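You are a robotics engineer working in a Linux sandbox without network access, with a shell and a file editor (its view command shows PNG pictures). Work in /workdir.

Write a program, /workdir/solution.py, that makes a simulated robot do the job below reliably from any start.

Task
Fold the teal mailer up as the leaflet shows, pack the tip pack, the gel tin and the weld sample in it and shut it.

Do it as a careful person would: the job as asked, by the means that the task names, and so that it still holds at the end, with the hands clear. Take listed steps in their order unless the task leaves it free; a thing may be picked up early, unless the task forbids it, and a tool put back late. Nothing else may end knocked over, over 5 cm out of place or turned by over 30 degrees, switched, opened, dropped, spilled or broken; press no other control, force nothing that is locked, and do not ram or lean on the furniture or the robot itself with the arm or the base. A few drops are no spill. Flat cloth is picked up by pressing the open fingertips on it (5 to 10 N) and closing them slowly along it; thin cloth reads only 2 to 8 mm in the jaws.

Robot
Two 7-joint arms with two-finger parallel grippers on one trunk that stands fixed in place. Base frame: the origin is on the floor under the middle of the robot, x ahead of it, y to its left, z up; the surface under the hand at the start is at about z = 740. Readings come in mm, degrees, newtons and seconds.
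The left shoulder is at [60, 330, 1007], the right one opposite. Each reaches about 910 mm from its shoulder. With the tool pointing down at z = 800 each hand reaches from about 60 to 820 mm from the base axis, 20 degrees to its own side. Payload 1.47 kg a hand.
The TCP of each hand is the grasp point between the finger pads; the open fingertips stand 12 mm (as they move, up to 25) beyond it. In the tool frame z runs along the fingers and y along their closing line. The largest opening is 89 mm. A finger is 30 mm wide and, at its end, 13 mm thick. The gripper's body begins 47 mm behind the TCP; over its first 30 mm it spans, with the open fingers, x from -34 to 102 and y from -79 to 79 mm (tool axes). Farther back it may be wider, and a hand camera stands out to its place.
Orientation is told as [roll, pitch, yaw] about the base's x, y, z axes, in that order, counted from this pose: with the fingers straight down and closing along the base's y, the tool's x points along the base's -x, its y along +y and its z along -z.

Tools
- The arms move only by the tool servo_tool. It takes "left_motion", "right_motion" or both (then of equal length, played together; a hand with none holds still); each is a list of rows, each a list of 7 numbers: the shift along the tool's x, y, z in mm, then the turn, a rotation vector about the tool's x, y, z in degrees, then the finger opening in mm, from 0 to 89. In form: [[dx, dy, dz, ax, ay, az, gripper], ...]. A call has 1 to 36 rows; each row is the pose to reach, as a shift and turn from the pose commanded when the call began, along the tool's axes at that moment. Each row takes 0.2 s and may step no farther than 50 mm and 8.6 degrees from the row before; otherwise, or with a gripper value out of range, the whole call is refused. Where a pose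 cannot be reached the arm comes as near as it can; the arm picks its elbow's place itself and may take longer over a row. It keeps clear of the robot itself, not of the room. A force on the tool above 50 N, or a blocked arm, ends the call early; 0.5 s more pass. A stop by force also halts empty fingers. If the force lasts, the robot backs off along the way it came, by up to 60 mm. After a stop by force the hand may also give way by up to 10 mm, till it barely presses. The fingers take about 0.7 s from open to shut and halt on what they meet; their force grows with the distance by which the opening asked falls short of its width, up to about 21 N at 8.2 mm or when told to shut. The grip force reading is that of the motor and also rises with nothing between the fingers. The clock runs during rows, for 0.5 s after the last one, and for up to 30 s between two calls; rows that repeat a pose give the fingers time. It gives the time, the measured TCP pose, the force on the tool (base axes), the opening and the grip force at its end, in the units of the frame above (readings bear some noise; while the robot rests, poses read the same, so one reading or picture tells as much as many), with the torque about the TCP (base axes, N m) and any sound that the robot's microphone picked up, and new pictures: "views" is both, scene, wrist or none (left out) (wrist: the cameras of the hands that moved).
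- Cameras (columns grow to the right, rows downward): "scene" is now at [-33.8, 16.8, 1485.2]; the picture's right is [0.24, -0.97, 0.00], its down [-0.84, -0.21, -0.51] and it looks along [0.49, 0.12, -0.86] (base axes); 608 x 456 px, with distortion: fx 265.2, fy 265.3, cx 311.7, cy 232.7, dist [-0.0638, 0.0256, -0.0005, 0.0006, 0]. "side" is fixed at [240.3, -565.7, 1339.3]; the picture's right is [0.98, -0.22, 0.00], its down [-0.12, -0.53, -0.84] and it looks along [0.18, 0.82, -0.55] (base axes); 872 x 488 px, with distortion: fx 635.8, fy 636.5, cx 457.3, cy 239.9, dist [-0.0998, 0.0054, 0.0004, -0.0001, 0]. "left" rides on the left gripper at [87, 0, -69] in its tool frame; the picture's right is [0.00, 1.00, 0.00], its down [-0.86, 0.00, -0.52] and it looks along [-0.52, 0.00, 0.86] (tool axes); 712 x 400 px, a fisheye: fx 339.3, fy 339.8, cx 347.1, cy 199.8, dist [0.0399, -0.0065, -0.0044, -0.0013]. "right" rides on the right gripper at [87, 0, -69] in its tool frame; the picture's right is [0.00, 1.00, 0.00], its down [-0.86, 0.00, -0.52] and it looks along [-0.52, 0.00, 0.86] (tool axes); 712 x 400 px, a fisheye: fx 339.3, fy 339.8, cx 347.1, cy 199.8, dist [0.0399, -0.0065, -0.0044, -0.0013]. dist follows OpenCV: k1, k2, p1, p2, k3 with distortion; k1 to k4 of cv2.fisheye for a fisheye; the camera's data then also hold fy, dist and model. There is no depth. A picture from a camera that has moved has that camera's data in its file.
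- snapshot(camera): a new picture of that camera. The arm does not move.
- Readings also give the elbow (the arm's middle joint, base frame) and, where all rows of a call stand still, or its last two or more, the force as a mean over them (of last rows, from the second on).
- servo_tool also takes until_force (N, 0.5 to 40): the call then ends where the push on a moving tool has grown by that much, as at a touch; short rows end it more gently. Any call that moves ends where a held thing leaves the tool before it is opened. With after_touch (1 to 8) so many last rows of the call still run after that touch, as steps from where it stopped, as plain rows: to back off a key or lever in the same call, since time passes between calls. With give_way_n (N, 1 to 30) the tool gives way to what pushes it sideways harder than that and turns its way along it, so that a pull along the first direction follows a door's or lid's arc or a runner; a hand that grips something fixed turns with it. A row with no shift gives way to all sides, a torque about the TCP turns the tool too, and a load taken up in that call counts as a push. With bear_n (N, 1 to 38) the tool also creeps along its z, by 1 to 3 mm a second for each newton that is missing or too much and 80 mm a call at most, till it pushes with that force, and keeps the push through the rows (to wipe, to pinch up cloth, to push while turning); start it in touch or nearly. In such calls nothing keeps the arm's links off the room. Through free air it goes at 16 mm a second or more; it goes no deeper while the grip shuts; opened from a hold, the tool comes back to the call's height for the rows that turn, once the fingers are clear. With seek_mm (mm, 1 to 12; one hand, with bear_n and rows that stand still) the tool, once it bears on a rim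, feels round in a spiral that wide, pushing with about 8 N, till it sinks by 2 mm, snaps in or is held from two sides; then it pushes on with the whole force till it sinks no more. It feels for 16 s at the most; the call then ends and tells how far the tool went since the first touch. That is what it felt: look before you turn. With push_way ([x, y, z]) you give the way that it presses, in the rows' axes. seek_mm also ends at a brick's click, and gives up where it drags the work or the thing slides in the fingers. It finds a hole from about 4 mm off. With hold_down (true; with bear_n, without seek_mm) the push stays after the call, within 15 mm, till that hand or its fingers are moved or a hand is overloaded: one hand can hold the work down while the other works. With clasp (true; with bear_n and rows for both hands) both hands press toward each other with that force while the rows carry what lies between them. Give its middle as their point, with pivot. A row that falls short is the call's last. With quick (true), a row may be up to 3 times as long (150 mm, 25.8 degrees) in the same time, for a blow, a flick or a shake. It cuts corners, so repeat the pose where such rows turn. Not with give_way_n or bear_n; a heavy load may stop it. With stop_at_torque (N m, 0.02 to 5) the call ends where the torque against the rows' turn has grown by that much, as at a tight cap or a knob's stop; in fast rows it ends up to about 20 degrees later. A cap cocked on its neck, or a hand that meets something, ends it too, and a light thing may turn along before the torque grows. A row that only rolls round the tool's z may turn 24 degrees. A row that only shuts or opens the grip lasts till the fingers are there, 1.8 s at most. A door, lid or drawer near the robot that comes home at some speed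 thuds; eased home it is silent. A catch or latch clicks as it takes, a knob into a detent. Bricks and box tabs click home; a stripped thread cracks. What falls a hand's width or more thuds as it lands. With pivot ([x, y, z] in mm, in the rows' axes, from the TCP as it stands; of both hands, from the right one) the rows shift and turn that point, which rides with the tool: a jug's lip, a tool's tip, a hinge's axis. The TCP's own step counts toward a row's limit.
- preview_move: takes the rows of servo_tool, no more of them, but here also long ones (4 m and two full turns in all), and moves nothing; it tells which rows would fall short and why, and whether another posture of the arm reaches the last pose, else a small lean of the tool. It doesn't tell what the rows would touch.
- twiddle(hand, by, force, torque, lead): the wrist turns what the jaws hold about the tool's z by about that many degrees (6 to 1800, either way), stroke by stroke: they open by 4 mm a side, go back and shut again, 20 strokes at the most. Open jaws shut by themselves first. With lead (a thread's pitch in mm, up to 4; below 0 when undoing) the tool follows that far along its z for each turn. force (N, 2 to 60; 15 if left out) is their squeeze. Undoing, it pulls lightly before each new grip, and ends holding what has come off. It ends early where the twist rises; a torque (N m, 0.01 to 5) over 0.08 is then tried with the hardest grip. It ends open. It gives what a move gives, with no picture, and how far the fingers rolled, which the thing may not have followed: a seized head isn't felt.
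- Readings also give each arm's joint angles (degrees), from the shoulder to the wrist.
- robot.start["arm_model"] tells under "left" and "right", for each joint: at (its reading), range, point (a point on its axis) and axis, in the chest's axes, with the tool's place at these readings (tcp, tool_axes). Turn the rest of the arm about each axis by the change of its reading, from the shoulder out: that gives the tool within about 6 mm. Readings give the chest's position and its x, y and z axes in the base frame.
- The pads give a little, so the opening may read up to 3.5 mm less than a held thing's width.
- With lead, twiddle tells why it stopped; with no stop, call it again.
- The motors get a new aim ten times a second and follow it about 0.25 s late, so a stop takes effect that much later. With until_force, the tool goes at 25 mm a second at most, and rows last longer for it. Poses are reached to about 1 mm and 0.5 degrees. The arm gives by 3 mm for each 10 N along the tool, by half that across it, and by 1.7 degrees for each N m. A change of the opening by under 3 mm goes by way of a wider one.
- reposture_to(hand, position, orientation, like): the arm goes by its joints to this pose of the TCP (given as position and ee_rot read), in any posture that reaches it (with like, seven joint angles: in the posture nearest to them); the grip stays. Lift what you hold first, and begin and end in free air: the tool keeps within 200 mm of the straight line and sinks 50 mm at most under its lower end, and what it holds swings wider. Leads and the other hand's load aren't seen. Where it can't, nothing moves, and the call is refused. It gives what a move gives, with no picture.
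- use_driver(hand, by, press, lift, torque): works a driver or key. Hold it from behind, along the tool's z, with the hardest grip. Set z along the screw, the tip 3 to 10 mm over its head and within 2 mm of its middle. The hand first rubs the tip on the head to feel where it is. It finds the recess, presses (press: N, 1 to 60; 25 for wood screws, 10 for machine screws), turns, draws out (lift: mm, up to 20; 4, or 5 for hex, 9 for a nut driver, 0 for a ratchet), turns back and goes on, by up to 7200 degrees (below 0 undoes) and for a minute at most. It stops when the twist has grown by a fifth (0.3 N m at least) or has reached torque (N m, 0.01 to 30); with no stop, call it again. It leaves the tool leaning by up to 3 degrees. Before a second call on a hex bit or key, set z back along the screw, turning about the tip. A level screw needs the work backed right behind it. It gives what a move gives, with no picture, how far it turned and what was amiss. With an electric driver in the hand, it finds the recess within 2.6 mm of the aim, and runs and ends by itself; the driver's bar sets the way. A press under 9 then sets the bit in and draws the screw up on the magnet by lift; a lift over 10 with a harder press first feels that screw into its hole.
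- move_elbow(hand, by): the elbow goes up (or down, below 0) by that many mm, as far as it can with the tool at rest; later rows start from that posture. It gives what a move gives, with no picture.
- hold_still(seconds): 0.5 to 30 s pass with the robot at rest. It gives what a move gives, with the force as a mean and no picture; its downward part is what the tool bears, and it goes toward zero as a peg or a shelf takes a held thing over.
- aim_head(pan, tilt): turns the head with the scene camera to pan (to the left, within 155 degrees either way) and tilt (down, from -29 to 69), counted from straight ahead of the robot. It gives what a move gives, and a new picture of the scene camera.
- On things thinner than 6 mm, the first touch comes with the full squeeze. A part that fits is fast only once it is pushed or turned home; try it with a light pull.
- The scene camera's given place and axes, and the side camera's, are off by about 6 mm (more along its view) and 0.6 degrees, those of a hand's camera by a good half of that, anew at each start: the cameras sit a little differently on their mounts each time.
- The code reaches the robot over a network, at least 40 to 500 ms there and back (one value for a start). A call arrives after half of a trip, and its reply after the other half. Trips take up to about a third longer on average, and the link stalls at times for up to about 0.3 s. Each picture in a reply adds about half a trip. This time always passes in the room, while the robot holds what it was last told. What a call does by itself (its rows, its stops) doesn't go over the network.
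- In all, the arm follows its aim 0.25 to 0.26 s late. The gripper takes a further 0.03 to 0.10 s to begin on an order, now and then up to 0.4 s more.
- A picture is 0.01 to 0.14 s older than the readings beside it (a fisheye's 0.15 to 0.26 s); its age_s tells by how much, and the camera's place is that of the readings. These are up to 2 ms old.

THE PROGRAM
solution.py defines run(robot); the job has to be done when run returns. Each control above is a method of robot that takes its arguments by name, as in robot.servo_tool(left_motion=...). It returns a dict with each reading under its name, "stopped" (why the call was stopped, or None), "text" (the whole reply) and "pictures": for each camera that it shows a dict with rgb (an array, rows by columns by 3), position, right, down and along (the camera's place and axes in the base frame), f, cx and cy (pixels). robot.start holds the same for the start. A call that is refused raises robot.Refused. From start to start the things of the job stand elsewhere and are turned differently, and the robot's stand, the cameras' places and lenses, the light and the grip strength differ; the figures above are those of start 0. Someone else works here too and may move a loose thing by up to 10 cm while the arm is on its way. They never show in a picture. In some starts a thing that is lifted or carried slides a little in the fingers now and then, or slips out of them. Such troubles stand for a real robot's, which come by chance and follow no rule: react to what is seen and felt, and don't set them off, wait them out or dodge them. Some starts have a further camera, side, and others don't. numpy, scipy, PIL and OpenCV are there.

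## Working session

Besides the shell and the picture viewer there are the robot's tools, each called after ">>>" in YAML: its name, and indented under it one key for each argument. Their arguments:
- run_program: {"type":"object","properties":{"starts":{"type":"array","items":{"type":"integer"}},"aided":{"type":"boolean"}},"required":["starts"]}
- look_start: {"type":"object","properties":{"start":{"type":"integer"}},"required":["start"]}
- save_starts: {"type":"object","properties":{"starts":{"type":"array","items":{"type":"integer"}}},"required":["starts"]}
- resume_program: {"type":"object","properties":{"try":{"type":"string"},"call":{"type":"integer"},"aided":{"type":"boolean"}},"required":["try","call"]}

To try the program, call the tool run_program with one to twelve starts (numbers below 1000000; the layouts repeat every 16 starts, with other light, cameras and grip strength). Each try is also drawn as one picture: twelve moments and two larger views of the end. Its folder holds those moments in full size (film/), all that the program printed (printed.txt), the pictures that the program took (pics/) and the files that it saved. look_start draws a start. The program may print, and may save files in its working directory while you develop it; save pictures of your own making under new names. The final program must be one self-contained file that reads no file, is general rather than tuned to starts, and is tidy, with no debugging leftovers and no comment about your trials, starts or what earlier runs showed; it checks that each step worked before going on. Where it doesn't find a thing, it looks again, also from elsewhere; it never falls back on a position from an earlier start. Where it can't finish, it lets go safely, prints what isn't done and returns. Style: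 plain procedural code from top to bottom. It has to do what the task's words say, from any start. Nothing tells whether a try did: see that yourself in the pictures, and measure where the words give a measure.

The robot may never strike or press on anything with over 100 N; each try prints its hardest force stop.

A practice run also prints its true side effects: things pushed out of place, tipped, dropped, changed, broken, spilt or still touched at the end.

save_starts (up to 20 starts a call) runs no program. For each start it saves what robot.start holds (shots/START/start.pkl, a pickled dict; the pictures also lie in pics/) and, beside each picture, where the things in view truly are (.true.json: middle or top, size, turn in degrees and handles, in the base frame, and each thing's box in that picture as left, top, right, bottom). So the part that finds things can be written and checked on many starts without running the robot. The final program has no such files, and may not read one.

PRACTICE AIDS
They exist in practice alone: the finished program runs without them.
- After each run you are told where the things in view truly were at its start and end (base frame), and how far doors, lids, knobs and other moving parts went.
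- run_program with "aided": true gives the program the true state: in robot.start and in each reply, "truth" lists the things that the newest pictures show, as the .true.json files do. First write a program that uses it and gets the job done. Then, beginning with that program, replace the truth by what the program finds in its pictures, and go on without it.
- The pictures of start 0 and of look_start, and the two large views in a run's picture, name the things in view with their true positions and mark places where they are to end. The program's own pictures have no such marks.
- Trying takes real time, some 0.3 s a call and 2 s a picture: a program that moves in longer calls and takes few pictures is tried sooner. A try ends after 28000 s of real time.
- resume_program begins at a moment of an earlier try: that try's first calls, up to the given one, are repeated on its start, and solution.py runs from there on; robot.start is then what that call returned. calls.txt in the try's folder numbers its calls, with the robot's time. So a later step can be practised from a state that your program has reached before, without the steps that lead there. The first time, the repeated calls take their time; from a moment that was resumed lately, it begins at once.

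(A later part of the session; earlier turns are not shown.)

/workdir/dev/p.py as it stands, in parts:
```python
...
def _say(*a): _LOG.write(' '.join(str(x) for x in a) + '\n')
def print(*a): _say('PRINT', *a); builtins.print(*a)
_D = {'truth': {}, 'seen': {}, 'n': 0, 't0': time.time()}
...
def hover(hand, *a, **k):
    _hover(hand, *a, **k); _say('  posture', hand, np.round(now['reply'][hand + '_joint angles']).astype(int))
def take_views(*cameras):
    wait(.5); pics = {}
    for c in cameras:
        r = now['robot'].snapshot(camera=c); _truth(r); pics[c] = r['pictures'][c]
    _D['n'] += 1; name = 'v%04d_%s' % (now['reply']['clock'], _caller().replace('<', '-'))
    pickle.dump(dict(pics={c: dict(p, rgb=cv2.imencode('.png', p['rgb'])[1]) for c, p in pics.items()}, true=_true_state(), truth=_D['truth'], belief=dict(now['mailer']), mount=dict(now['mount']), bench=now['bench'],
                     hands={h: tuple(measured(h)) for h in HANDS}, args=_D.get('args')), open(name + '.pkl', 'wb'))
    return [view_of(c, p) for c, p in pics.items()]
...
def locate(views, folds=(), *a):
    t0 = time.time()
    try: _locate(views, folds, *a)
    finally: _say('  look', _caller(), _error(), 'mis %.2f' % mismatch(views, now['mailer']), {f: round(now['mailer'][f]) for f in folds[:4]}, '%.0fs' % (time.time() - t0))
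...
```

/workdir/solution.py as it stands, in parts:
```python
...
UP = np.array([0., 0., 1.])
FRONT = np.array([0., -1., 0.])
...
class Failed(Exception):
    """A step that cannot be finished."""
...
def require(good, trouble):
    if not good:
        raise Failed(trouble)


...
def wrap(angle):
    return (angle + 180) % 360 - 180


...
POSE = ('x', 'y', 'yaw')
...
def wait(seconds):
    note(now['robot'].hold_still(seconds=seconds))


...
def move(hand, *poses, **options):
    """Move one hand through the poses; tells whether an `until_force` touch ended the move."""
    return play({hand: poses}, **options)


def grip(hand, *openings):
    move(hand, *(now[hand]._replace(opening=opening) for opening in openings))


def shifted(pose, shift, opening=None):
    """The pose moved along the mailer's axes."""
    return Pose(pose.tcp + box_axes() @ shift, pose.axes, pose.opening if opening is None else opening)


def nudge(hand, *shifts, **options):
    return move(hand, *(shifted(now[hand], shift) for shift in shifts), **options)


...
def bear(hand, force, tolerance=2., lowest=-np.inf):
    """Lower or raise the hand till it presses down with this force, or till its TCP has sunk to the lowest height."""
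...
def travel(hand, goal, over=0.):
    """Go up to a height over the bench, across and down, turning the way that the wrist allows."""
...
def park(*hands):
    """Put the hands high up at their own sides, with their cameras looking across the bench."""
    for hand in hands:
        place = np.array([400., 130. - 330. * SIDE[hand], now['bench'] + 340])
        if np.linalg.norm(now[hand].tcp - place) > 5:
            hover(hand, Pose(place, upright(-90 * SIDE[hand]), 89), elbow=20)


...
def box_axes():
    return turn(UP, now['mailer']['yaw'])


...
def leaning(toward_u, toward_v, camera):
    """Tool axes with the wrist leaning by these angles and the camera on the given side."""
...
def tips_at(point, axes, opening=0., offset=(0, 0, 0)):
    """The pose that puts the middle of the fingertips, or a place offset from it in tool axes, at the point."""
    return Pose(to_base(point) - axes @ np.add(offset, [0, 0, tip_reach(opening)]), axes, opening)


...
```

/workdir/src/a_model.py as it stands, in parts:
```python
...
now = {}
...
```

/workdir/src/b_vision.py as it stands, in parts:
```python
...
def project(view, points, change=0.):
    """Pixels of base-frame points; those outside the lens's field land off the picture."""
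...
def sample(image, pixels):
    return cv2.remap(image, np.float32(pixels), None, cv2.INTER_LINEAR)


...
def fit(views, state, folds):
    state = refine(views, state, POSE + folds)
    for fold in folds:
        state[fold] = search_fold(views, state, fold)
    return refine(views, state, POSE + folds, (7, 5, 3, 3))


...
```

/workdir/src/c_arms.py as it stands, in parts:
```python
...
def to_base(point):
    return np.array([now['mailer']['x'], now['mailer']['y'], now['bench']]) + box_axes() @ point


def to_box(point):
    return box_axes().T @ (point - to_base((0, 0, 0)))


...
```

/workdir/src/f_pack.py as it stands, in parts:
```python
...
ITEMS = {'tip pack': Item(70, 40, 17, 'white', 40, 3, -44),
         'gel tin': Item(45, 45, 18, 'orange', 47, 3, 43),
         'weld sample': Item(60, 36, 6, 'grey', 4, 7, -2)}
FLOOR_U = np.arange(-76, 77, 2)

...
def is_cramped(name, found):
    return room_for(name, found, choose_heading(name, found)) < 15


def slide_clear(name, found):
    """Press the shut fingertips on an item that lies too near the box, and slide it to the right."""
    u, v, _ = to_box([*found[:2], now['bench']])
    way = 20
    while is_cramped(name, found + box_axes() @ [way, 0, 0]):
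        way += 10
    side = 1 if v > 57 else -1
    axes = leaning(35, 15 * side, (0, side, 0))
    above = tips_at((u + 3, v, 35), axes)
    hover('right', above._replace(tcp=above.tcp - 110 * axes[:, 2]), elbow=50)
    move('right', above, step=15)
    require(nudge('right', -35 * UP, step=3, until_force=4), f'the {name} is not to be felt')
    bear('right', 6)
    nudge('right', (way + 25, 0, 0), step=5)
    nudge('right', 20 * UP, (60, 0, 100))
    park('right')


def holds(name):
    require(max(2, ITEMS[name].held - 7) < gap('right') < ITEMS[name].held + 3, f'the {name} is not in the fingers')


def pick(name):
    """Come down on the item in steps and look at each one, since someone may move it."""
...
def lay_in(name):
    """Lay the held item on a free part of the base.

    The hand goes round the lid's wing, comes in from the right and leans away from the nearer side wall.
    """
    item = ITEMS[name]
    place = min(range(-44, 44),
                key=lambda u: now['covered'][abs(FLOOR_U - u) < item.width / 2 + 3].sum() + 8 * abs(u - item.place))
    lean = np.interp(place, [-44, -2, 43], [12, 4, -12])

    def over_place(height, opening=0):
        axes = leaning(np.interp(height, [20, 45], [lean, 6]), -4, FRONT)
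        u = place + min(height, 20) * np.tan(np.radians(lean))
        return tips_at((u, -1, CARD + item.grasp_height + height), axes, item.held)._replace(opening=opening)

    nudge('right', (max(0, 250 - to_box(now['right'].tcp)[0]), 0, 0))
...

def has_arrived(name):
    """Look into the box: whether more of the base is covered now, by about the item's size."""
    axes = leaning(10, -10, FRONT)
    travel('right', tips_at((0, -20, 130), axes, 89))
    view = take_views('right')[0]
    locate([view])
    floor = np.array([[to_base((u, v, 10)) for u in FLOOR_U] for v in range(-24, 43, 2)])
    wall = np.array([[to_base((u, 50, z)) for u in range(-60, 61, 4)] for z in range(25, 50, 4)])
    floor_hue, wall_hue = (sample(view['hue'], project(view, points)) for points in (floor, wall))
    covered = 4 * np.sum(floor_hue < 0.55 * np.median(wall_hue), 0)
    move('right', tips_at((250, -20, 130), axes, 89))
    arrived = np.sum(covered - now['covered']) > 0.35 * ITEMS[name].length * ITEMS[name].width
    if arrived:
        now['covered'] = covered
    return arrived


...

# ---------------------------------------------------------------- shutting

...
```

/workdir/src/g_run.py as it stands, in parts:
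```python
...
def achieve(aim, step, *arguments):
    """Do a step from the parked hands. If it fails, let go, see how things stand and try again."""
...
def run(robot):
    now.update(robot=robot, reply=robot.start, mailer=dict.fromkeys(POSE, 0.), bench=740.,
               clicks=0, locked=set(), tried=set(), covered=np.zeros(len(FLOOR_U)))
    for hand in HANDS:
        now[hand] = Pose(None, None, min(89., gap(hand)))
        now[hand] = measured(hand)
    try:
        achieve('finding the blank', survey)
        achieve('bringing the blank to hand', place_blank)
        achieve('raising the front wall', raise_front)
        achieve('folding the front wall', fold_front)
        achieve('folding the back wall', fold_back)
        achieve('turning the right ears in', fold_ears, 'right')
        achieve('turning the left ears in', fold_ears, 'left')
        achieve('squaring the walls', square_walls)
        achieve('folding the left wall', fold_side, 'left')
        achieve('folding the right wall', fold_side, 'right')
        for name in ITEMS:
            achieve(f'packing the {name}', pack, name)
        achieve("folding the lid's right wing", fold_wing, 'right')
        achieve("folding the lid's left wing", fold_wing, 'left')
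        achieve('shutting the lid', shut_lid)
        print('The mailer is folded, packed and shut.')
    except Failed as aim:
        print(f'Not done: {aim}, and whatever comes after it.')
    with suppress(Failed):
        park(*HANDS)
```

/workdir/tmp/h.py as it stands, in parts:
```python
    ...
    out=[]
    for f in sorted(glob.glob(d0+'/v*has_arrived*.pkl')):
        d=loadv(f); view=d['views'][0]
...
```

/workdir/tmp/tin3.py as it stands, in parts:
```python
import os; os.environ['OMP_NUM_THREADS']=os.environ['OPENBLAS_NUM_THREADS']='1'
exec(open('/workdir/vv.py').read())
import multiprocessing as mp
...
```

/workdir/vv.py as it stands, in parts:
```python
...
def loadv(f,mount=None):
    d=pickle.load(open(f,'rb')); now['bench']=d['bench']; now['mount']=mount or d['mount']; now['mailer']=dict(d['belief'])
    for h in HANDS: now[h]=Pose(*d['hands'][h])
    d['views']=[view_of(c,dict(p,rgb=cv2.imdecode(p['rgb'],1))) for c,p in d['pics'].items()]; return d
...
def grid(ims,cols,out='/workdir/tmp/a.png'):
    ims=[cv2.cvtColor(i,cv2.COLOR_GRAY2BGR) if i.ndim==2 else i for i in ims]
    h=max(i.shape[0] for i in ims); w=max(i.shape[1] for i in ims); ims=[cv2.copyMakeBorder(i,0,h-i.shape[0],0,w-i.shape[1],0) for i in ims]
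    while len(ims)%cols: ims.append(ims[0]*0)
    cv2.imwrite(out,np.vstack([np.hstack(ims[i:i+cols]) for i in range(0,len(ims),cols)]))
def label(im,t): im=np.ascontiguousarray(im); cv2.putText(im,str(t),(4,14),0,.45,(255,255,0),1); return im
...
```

```bash
cd /workdir && cat > tmp/arr.py <<'EOF'
exec(open('/workdir/vv.py').read())
ims=[]
for d0 in sorted(glob.glob('runs/074_*'))+['runs/072_start156']:
    for f in sorted(glob.glob(d0+'/v*has_arrived*.pkl')):
        d=loadv(f); view=d['views'][0]; now['mailer']=fit([view],now['mailer'],())
        floor = np.array([[to_base((u, v, 10)) for u in FLOOR_U] for v in range(-24, 43, 2)])
        wall = np.array([[to_base((u, 50, z)) for u in range(-60, 61, 4)] for z in range(25, 50, 4)])
        fh, wh = (sample(view['hue'], project(view, points)) for points in (floor, wall))
        cov=4*np.sum(fh<.55*np.median(wh),0)
        T={n[:3]:to_box(np.array(t['centre'],float)).round().astype(int)[[0,2]].tolist() for n,t in d['truth'].items() if n in ITEMS}
        T={k:v for k,v in T.items() if abs(v[0])<90}
        print(d0[-3:],cov.sum(),[4*int((fh<t).sum()) for t in (-.12,-.18)],cov[:3].tolist(),cov[-6:].tolist(),str(T).replace("'",''))
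        if d0[-3:] in('150','135') and len(ims)<6 and T and (len(T)==3 or d0[-3:]=='135'): ims.append(label(view['rgb'][:,:,::-1],f[-50:]))
grid(ims[:4],2)
EOF
python3 tmp/arr.py
```

```text
116 0 [0, 0] [0, 0, 0] [0, 0, 0, 0, 0, 0] {}
116 3124 [0, 0] [0, 0, 0] [0, 0, 0, 0, 0, 0] {tip: [-42, 11]}
116 5624 [2092, 1904] [0, 0, 0] [64, 52, 32, 0, 0, 0] {tip: [-42, 11], gel: [42, 12]}
116 7756 [2128, 1904] [0, 0, 0] [68, 56, 40, 0, 0, 0] {tip: [-42, 11], gel: [42, 12], wel: [-1, 12]}
120 3152 [0, 0] [0, 0, 0] [0, 0, 0, 0, 0, 0] {tip: [-42, 11]}
120 3140 [0, 0] [0, 0, 0] [0, 0, 0, 0, 0, 0] {tip: [-42, 11]}
120 5624 [1980, 1816] [0, 0, 0] [72, 60, 48, 24, 0, 0] {tip: [-42, 11], gel: [44, 12]}
120 7644 [1996, 1832] [0, 0, 0] [76, 60, 52, 28, 0, 0] {tip: [-42, 11], gel: [44, 12], wel: [-3, 12]}
126 2992 [0, 0] [0, 0, 0] [0, 0, 0, 0, 0, 0] {tip: [-42, 11]}
126 5568 [2084, 1872] [0, 0, 0] [56, 40, 0, 0, 0, 0] {tip: [-43, 11], gel: [41, 12]}
126 5484 [2016, 1840] [0, 0, 0] [56, 40, 0, 0, 0, 0] {tip: [-43, 11], gel: [41, 12]}
126 7580 [2076, 1892] [0, 0, 0] [64, 48, 32, 0, 0, 0] {tip: [-43, 11], gel: [42, 12], wel: [0, 12]}
135 2548 [0, 0] [0, 0, 0] [136, 136, 136, 136, 136, 136] {tip: [62, 11]}
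135 5060 [2036, 1864] [0, 0, 0] [136, 136, 136, 136, 136, 136] {tip: [62, 11], gel: [12, 12]}
135 7020 [2060, 1856] [0, 0, 0] [136, 136, 136, 136, 136, 136] {tip: [62, 11], gel: [12, 12], wel: [-35, 12]}
144 3320 [0, 0] [4, 4, 4] [4, 4, 4, 4, 4, 4] {tip: [-42, 11]}
144 3348 [0, 0] [4, 4, 4] [4, 4, 4, 4, 4, 4] {tip: [-41, 11]}
144 5800 [2020, 1860] [4, 4, 4] [56, 36, 4, 4, 4, 4] {tip: [-42, 11], gel: [41, 12]}
144 7784 [2040, 1840] [4, 4, 4] [68, 52, 32, 4, 4, 4] {tip: [-41, 11], gel: [42, 12], wel: [0, 12]}
146 3060 [0, 0] [0, 0, 0] [0, 0, 0, 0, 0, 0] {tip: [-42, 11]}
146 3132 [0, 0] [0, 0, 0] [0, 0, 0, 0, 0, 0] {tip: [-42, 11]}
146 5736 [2044, 1876] [0, 0, 0] [64, 52, 32, 0, 0, 0] {tip: [-42, 11], gel: [42, 12]}
146 7744 [2004, 1872] [0, 0, 0] [60, 52, 32, 0, 0, 0] {tip: [-42, 11], gel: [42, 12], wel: [-1, 12]}
149 3056 [0, 0] [0, 0, 0] [0, 0, 0, 0, 0, 0] {tip: [-41, 11]}
149 5572 [2084, 1828] [0, 0, 0] [56, 48, 16, 0, 0, 0] {tip: [-41, 11], gel: [41, 12]}
149 7596 [2056, 1836] [0, 0, 0] [96, 88, 76, 68, 56, 40] {tip: [-44, 11], gel: [48, 12], wel: [-1, 12]}
150 3148 [0, 0] [0, 0, 0] [0, 0, 0, 0, 0, 0] {tip: [-42, 11]}
150 5736 [2052, 1848] [0, 0, 0] [56, 40, 0, 0, 0, 0] {tip: [-42, 11], gel: [42, 12]}
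150 6244 [296, 224] [0, 0, 0] [68, 32, 0, 0, 0, 0] {tip: [-42, 11], gel: [41, 12], wel: [43, 30]}
150 6240 [304, 256] [4, 4, 0] [80, 36, 0, 4, 4, 0] {tip: [-42, 11], gel: [41, 12], wel: [43, 30]}
150 6204 [296, 232] [4, 4, 0] [88, 36, 4, 0, 0, 0] {tip: [-42, 11], gel: [42, 12], wel: [43, 30]}
150 6200 [300, 248] [4, 0, 0] [88, 36, 0, 0, 0, 0] {tip: [-42, 11], gel: [42, 12], wel: [43, 30]}
151 2956 [0, 0] [0, 0, 0] [0, 0, 0, 0, 0, 0] {tip: [-43, 11]}
151 5432 [2016, 1836] [0, 0, 0] [56, 40, 12, 0, 0, 0] {tip: [-42, 11], gel: [42, 12]}
151 5420 [2020, 1828] [0, 0, 0] [60, 44, 12, 0, 0, 0] {tip: [-42, 11], gel: [42, 12]}
151 5412 [2028, 1824] [0, 0, 0] [60, 44, 12, 0, 0, 0] {tip: [-43, 11], gel: [42, 12]}
151 7352 [2052, 1860] [0, 0, 0] [60, 44, 16, 0, 0, 0] {tip: [-42, 11], gel: [42, 12], wel: [0, 12]}
152 3084 [0, 0] [0, 0, 0] [0, 0, 0, 0, 0, 0] {tip: [-41, 11]}
152 3012 [0, 0] [0, 0, 0] [0, 0, 0, 0, 0, 0] {tip: [-41, 11]}
152 3080 [0, 0] [0, 0, 0] [0, 0, 0, 0, 0, 0] {tip: [-42, 11]}
152 3048 [0, 0] [0, 0, 0] [0, 0, 0, 0, 0, 0] {tip: [-42, 11]}
152 5588 [2072, 1844] [0, 0, 0] [56, 44, 16, 0, 0, 0] {tip: [-42, 11], gel: [41, 12]}
152 7856 [2068, 1836] [0, 0, 0] [56, 40, 0, 0, 0, 0] {tip: [-42, 11], gel: [41, 12], wel: [-2, 12]}
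153 0 [0, 0] [0, 0, 0] [0, 0, 0, 0, 0, 0] {}
153 3100 [0, 0] [0, 0, 0] [0, 0, 4, 4, 4, 4] {tip: [-43, 11]}
153 5544 [1928, 1760] [0, 0, 0] [68, 56, 40, 0, 0, 0] {tip: [-43, 11], gel: [43, 12]}
153 5560 [1940, 1752] [0, 0, 0] [68, 52, 32, 4, 0, 0] {tip: [-43, 11], gel: [43, 12]}
153 7460 [1984, 1784] [0, 0, 0] [64, 52, 36, 0, 0, 0] {tip: [-44, 11], gel: [43, 12], wel: [-2, 12]}
154 3036 [0, 0] [0, 0, 0] [0, 0, 0, 0, 0, 0] {tip: [-41, 11]}
154 3028 [0, 0] [0, 0, 0] [0, 0, 0, 0, 0, 0] {tip: [-42, 11]}
154 3028 [0, 0] [0, 0, 0] [0, 0, 0, 0, 0, 0] {tip: [-42, 11]}
154 3044 [0, 0] [0, 0, 0] [0, 0, 0, 0, 0, 0] {tip: [-42, 11]}
154 2996 [0, 0] [0, 0, 0] [0, 0, 0, 0, 0, 0] {tip: [-43, 11]}
154 5560 [1972, 1816] [0, 0, 0] [56, 40, 0, 0, 0, 0] {tip: [-42, 11], gel: [42, 12]}
154 7548 [1984, 1840] [0, 0, 0] [56, 40, 8, 0, 0, 0] {tip: [-42, 11], gel: [42, 12], wel: [-1, 12]}
156 2068 [0, 0] [0, 0, 0] [128, 132, 132, 132, 132, 132] {tip: [64, 11]}
156 3200 [2344, 2096] [0, 0, 0] [136, 136, 136, 132, 132, 132] {tip: [65, 11], gel: [48, 29]}
156 3188 [2320, 2096] [0, 0, 0] [136, 136, 136, 132, 132, 132] {tip: [65, 11], gel: [48, 29]}
156 5108 [2348, 2096] [0, 0, 0] [136, 136, 136, 132, 132, 132] {tip: [65, 11], gel: [48, 29], wel: [-1, 12]}
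```

```bash
cd /workdir && for s in 152 151 154; do echo == $s; sed -n '/PRINT.*forced/,/ARRIVED.*True/p' runs/074_start$s/log.txt | grep "slide_clear\|item \|PRINT\|pick<pack" | sed -e "s/'//g; s/  */ /g; s/\[ /[/g; s/stopped in.*//" | cut -c1-120 | head -${N:-30}; done
```

```text
== 152
PRINT Trouble with packing the gel tin: forced.
 item gel tin scene [375. 135. 0.] ([375.0, 139.0, 749.0], -66.0, 0) score 0.68
1150 slide_clear<pick r [134 24 33] F [0 0 0] g 0.3 gf23 e2.0 
1152 slide_clear<pick r [133 25 25] F [0 1 0] g 0.3 gf22 e0.0 
1153 bear<slide_clear r [133 25 25] F [1 0 3] g 0.3 gf22 e1.7 
1154 bear<slide_clear r [133 25 25] F [-1 -1 4] g 0.3 gf22 e2.4 
1154 bear<slide_clear r [134 27 25] F [-2 2 2] g 0.3 gf23 e3.8 
1155 bear<slide_clear r [134 27 25] F [1 3 8] g 0.3 gf22 e4.9 
1156 bear<slide_clear r [134 27 25] F [2 3 8] g 0.3 gf22 e4.4 
1161 slide_clear<pick r [230 25 22] F [0 0 -1] g 0.3 gf23 e2.4 
1162 slide_clear<pick r [288 24 120] F [1 0 1] g 0.3 gf23 e2.0 
 item gel tin scene [375. 129. 0.] ([373.0, 134.0, 749.0], -66.0, 0) score 0.73
PRINT Trouble with packing the gel tin: the gel tin lies too near the box.
 item gel tin scene [375. 129. 0.] ([373.0, 134.0, 749.0], -66.0, 0) score 0.73
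1225 slide_clear<pick r [138 26 34] F [0 0 -1] g 0.1 gf23 e1.8 
1227 slide_clear<pick r [139 26 25] F [0 -1 1] g 0.1 gf22 e0.0 
1228 bear<slide_clear r [139 27 25] F [1 -1 3] g 0.1 gf23 e1.5 
1228 bear<slide_clear r [139 27 25] F [2 0 5] g 0.1 gf23 e2.4 
1233 slide_clear<pick r [234 27 22] F [0 0 0] g 0.1 gf23 e0.6 
1235 slide_clear<pick r [292 27 122] F [-1 0 1] g 0.1 gf23 e1.1 
 item gel tin scene [369. 108. 0.] ([369.0, 109.0, 749.0], -68.0, 0) score 0.91
PRINT Trouble with packing the gel tin: the gel tin lies too near the box.
 item gel tin scene [369. 108. 0.] ([369.0, 109.0, 749.0], -68.0, 0) score 0.91
1300 slide_clear<pick r [159 26 35] F [0 0 1] g 0.0 gf23 e1.9 
1302 slide_clear<pick r [160 27 25] F [-1 0 1] g 0.0 gf23 e0.0 
1302 bear<slide_clear r [160 27 25] F [1 -1 4] g 0.0 gf23 e1.2 
1303 bear<slide_clear r [160 27 25] F [2 0 4] g 0.0 gf23 e1.8 
1307 slide_clear<pick r [234 21 25] F [2 -2 11] g 0.0 gf23 e5.3 
1309 slide_clear<pick r [295 25 122] F [0 -1 0] g 0.0 gf23 e1.9 
 item gel tin scene [351. 48. 0.] ([350.0, 48.0, 749.0], -61.0, 0) score 0.92
== 151
PRINT Trouble with packing the weld sample: forced.
 item weld sample scene [489. 117. 171.] ([493.0, 119.0, 749.0], 3.0, 0) score 0.86
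1631 slide_clear<pick r [135 88 36] F [1 1 -1] g 0.0 gf21 e1.7 
1633 slide_clear<pick r [134 87 18] F [1 1 1] g 0.0 gf20 e0.0 
1635 bear<slide_clear r [135 88 17] F [0 0 2] g 0.0 gf21 e0.9 
1636 bear<slide_clear r [135 88 17] F [1 -1 4] g 0.0 gf20 e1.9 
1641 slide_clear<pick r [229 87 15] F [0 1 0] g 0.0 gf21 e0.9 
1642 slide_clear<pick r [290 88 116] F [0 0 0] g 0.0 gf21 e1.0 
 item weld sample scene [492. 120. 6.] ([494.0, 120.0, 749.0], 3.0, 0) score 0.84
PRINT Trouble with packing the weld sample: the weld sample lies too near the box.
 item weld sample scene [492. 120. 6.] ([494.0, 120.0, 749.0], 3.0, 0) score 0.84
1706 slide_clear<pick r [131 92 36] F [0 1 0] g 0.2 gf19 e2.4 
1709 slide_clear<pick r [130 91 18] F [0 0 0] g 0.2 gf20 e0.0 
1710 bear<slide_clear r [130 91 18] F [1 0 4] g 0.2 gf20 e1.8 
1711 bear<slide_clear r [130 91 18] F [0 -1 3] g 0.2 gf20 e2.4 
1712 bear<slide_clear r [130 91 18] F [0 -1 5] g 0.2 gf20 e3.1 
1719 slide_clear<pick r [256 92 18] F [-1 0 3] g 0.2 gf20 e3.1 
1720 slide_clear<pick r [316 91 115] F [-1 -1 0] g 0.2 gf20 e0.2 
 item weld sample scene [468. 0. 6.] ([470.0, -1.0, 749.0], 3.0, 0) score 0.94
 item weld sample right [471. 0. 3.] ([470.0, -1.0, 749.0], 3.0, 0) score 0.94
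1748 pick<pack r [252 93 82] F [1 0 2] g 65.9 e1.3 
 item weld sample right [471. 0. 3.] ([470.0, -1.0, 749.0], 3.0, 0) score 0.93
1753 pick<pack r [252 92 42] F [0 -1 1] g 65.9 e1.4 
 item weld sample right [471. 0. 3.] ([470.0, -1.0, 749.0], 3.0, 0) score 0.90
1758 pick<pack r [252 94 38] F [0 0 0] g 65.9 e0.9 
1760 pick<pack r [251 94 12] F [1 0 0] g 65.9 e0.4 
1762 pick<pack r [251 94 8] F [0 0 2] g 3.9 gf26 e0.6 
1764 pick<pack r [252 94 92] F [0 0 0] g 3.9 gf27 e0.7 
== 154
PRINT Trouble with packing the gel tin: forced.
 item gel tin scene [255. 87. 0.] ([257.0, 91.0, 749.0], 6.0, 0) score 0.77
 item gel tin right [258. 90. 0.] ([257.0, 91.0, 749.0], 6.0, 0) score 0.63
1174 pick<pack r [134 -45 78] F [0 0 0] g 73.0 e0.8 
 item gel tin right [258. 90. 0.] ([257.0, 91.0, 749.0], 6.0, 0) score 0.76
1177 pick<pack r [133 -43 37] F [1 0 0] g 73.0 e2.4 
 item gel tin right [255. 87. 0.] ([257.0, 91.0, 749.0], 6.0, 0) score 0.44
1180 pick<pack r [137 -44 33] F [1 -1 -1] g 73.0 e1.6 
1182 pick<pack r [138 -45 8] F [0 1 1] g 73.0 e0.5 
1184 pick<pack r [138 -45 1] F [-1 0 -1] g 47.0 gf28 e0.3 
1187 pick<pack r [138 -45 87] F [0 0 0] g 0.0 gf22 e0.6 
1187 pick<pack r [138 -45 87] F [0 0 0] g 0.0 gf22 e0.6 
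PRINT Trouble with packing the gel tin: the gel tin is not in the fingers.
 item gel tin scene [255. 87. 0.] ([258.0, 89.0, 749.0], 5.0, 0) score 0.80
 item gel tin right [258. 90. 0.] ([258.0, 89.0, 749.0], 5.0, 0) score 0.63
1247 pick<pack r [135 -43 78] F [-1 0 0] g 73.0 e1.4 
 item gel tin right [258. 87. 0.] ([258.0, 89.0, 749.0], 5.0, 0) score 0.74
1250 pick<pack r [137 -44 38] F [0 0 0] g 73.0 e2.2 
 item gel tin right [258. 84. 0.] ([258.0, 89.0, 749.0], 5.0, 0) score 0.47
1253 pick<pack r [140 -42 34] F [0 -1 0] g 73.0 e1.8 
1255 pick<pack r [139 -42 9] F [0 -1 1] g 73.0 e1.7 
1256 pick<pack r [139 -42 2] F [1 0 0] g 46.6 gf28 e1.5 
1260 pick<pack r [139 -41 86] F [0 0 1] g 0.0 gf21 e0.5 
1260 pick<pack r [139 -41 86] F [0 0 1] g 0.0 gf21 e0.5 
PRINT Trouble with packing the gel tin: the gel tin is not in the fingers.
 item gel tin scene [255. 90. 0.] ([259.0, 93.0, 749.0], -26.0, 0) score 0.72
 item gel tin right [258. 93. 0.] ([259.0, 93.0, 749.0], -26.0, 0) score 0.80
1320 pick<pack r [129 -45 79] F [1 -1 -1] g 72.9 e1.2 
 item gel tin right [258. 90. 0.] ([259.0, 93.0, 749.0], -26.0, 0) score 0.63
1323 pick<pack r [133 -43 39] F [0 0 0] g 72.9 e0.6 
```

View /workdir/tmp/a.png

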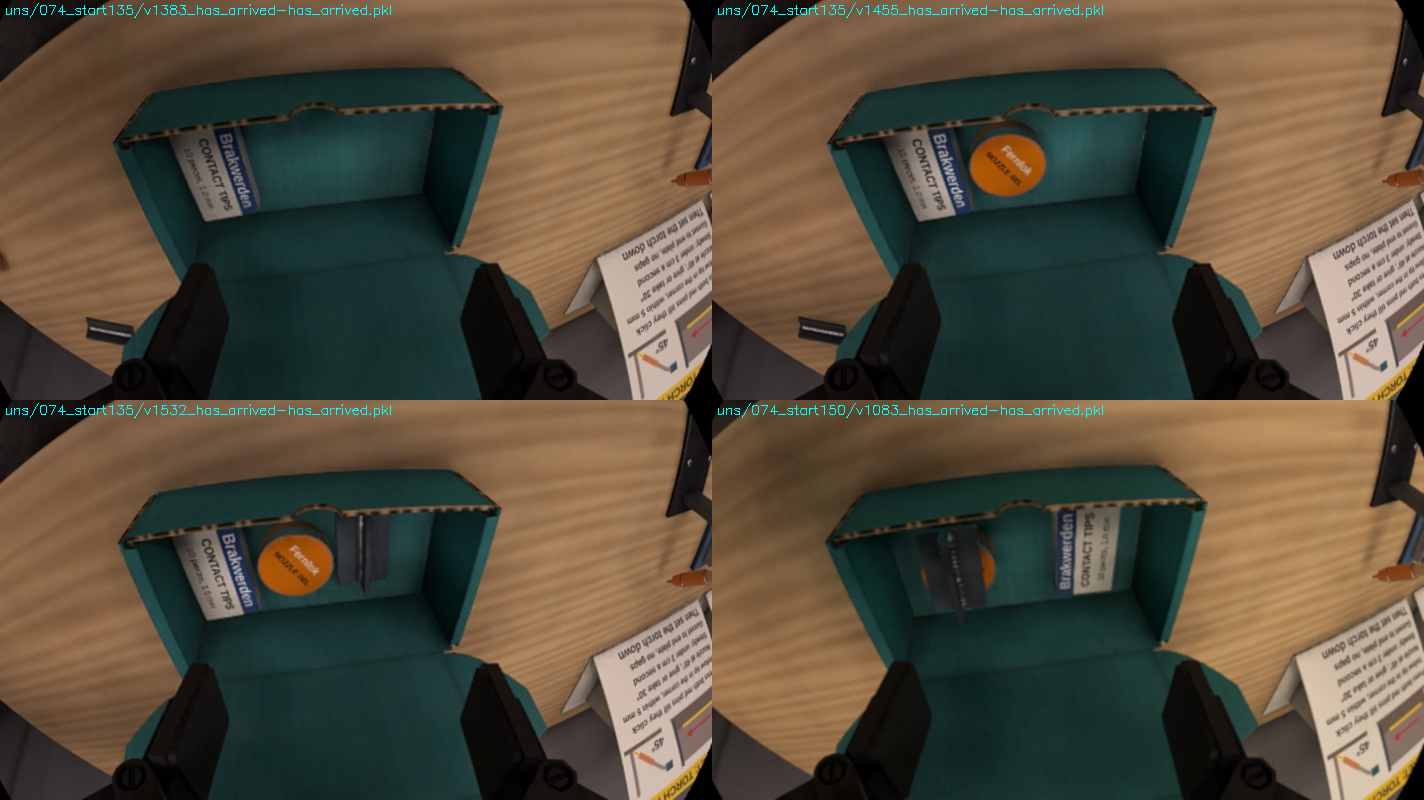

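```bash
cd /workdir && rm -rf keep/src_074 && cp -r src keep/src_074 && python3 - <<'EOF'
def sub(p,a,b):
    s=open(p).read(); assert s.count(a)==1,(p,a,s.count(a)); open(p,'w').write(s.replace(a,b))
p='src/f_pack.py'
sub(p,"FLOOR_U = np.arange(-76, 77, 2)","FLOOR_U, FLOOR_V = np.arange(-76, 77, 2), np.arange(-24, 43, 2)")
s=open(p).read()
old=s[s.index('def slide_clear'):s.index('def holds(')]
sub(p,old,'''def slide(way):
    """Press the shut fingertips on the item under them and slide it this far along u."""
    require(nudge('right', -40 * UP, step=3, until_force=4), 'the item is not to be felt')
    legs = int(abs(way) // 15) + 1
    for _ in range(legs):
        bear('right', 8)
        nudge('right', (way / legs, 0, 0), step=5)
    nudge('right', 20 * UP)


def slide_clear(name, found):
    """Slide an item that lies too near the box to the right."""
    u, v, _ = to_box([*found[:2], now['bench']])
    way = 20
    while is_cramped(name, found + box_axes() @ [way, 0, 0]):
        way += 10
    side = 1 if v > 57 else -1
    axes = leaning(35, 15 * side, (0, side, 0))
    above = tips_at((u - 4, v, 40), axes)
    hover('right', above._replace(tcp=above.tcp - 110 * axes[:, 2]), elbow=50)
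    move('right', above, step=15)
    slide(way + 25)
    nudge('right', (60, 0, 80))
    park('right')


''')
sub(p,"key=lambda u: now['covered'][abs(FLOOR_U - u) < item.width / 2 + 3].sum() + 8 * abs(u - item.place))","key=lambda u: now['covered'][:, abs(FLOOR_U - u) < item.width / 2 + 3].sum() + 2 * abs(u - item.place))")
s=open(p).read()
old=s[s.index('def has_arrived'):s.index('# ---------------------------------------------------------------- shutting')]
sub(p,old,'''def lookout(u):
    return tips_at((u, -20, 130), leaning(10, -10, FRONT), 89)


def look_into_box():
    """Which places of the base are covered, and which of them by the orange tin."""
    travel('right', lookout(0))
    view = take_views('right')[0]
    locate([view])
    floor = np.array([[to_base((u, v, 10)) for u in FLOOR_U] for v in FLOOR_V])
    wall = np.array([[to_base((u, 50, z)) for u in range(-60, 61, 4)] for z in range(25, 50, 4)])
    floor_hue, wall_hue = (sample(view['hue'], project(view, points)) for points in (floor, wall))
    move('right', lookout(250))
    return floor_hue < 0.55 * np.median(wall_hue), floor_hue < -0.15


def has_arrived(name):
    """Whether more of the base, or of the tin, is covered now, by about the item's size."""
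    covered, orange = look_into_box()
    area = 4 * (covered.sum() - now['covered'].sum() + max(0, now['orange'].sum() - orange.sum()))
    arrived = area > 0.35 * ITEMS[name].length * ITEMS[name].width
    if arrived:
        now.update(covered=covered, orange=orange)
    return arrived


def pack(name):
    if name in now['tried']:
        hover('right', lookout(250))
        if has_arrived(name):
            return
        park('right')
    pick(name)
    now['tried'].add(name)
    lay_in(name)
    require(has_arrived(name), f'the {name} is not in the box')


def blocks_wing():
    return now['covered'][:, -1].sum() > 15


def make_way_for_wing():
    """If an item has fallen against the right wall, where the lid's wing goes, slide it toward the middle."""
    if blocks_wing():
        above = tips_at((58, min(10, FLOOR_V[now['covered'][:, -1]].mean()), 55), leaning(-12, -8, FRONT))
        hover('right', lookout(250)._replace(opening=0))
        move('right', shifted(above, 60 * UP), above)
        slide(-23)
        nudge('right', 80 * UP)
        now['covered'], now['orange'] = look_into_box()
        require(not blocks_wing(), 'an item lies against the right wall')


''')
p='src/g_run.py'
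sub(p,"""    now.update(robot=robot, reply=robot.start, mailer=dict.fromkeys(POSE, 0.), bench=740.,
               clicks=0, locked=set(), tried=set(), covered=np.zeros(len(FLOOR_U)))""","""    nowhere = np.zeros((len(FLOOR_V), len(FLOOR_U)), bool)
    now.update(robot=robot, reply=robot.start, mailer=dict.fromkeys(POSE, 0.), bench=740.,
               clicks=0, locked=set(), tried=set(), covered=nowhere, orange=nowhere)""")
sub(p,"""            achieve(f'packing the {name}', pack, name)
""","""            achieve(f'packing the {name}', pack, name)
            achieve("making way for the lid's wing", make_way_for_wing)
""")
EOF
awk 'length>120' src/*.py
cat > dev/two.py <<'EOF'

_lay_in = lay_in; _forced = set()
_PLANS = {403: {'tip pack': ('drop', 63), 'weld sample': ('near', 128, 90)},
          356: {'gel tin': ('drop', 62), 'weld sample': ('drop', 42)},
          325: {'gel tin': ('near', 124, 25), 'weld sample': ('drop', 64)},
          478: {'tip pack': ('near', 128, -30), 'gel tin': ('drop', 70)}}
def lay_in(name):
    x = [t for t in now['robot'].start['truth'] if t['name'] == 'teal mailer'][0]['centre'][0]
    plan = _PLANS[min(_PLANS, key=lambda k: abs(k - x))].get(name)
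    if name in _forced or not plan: return _lay_in(name)
    _forced.add(name); item = ITEMS[name]
    nudge('right', (max(0, 250 - to_box(now['right'].tcp)[0]), 0, 0))
    travel('right', tips_at((250, -10, 90), leaning(0, 0, FRONT)))
    holds(name); del now['picked at']; _say('FORCE', name, plan)
    if plan[0] == 'drop':
        travel('right', tips_at((plan[1], -4, 90), leaning(4, -2, FRONT)))
        grip('right', item.held + 15); wait(1); grip('right', 0)
    else:
        _, u, v = plan; axes = leaning(0, 0, FRONT)
        travel('right', tips_at((230, v, 90), axes)); move('right', tips_at((230, v, item.grasp_height + 2), axes, item.held)._replace(opening=0), step=8, until_force=5)
        grip('right', item.held + 12); nudge('right', 80 * UP)
        side = 1 if v > 57 else -1; axes = leaning(35, 15 * side, (0, side, 0))
        hover('right', tips_at((228, v, 40), axes), elbow=50); slide(u - 230); nudge('right', (90, 0, 80))
    raise Failed('forced')
_into = look_into_box
def look_into_box():
    r = _into(); _say('INBOX', r[0].sum(), r[1].sum(), r[0][:, -1].sum(), {n[:3]: (to_box(np.array(t['centre'], float)).round().astype(int).tolist(), round(wrap(t['yaw'] - now['mailer']['yaw'])), t['tilt']) for n, t in _D['truth'].items() if n in ITEMS}); return r
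EOF
./mk p.py two.py && python3 -m pyflakes solution.py 2>/dev/null | grep -v redefinition | head
```

```text
(no output)
```

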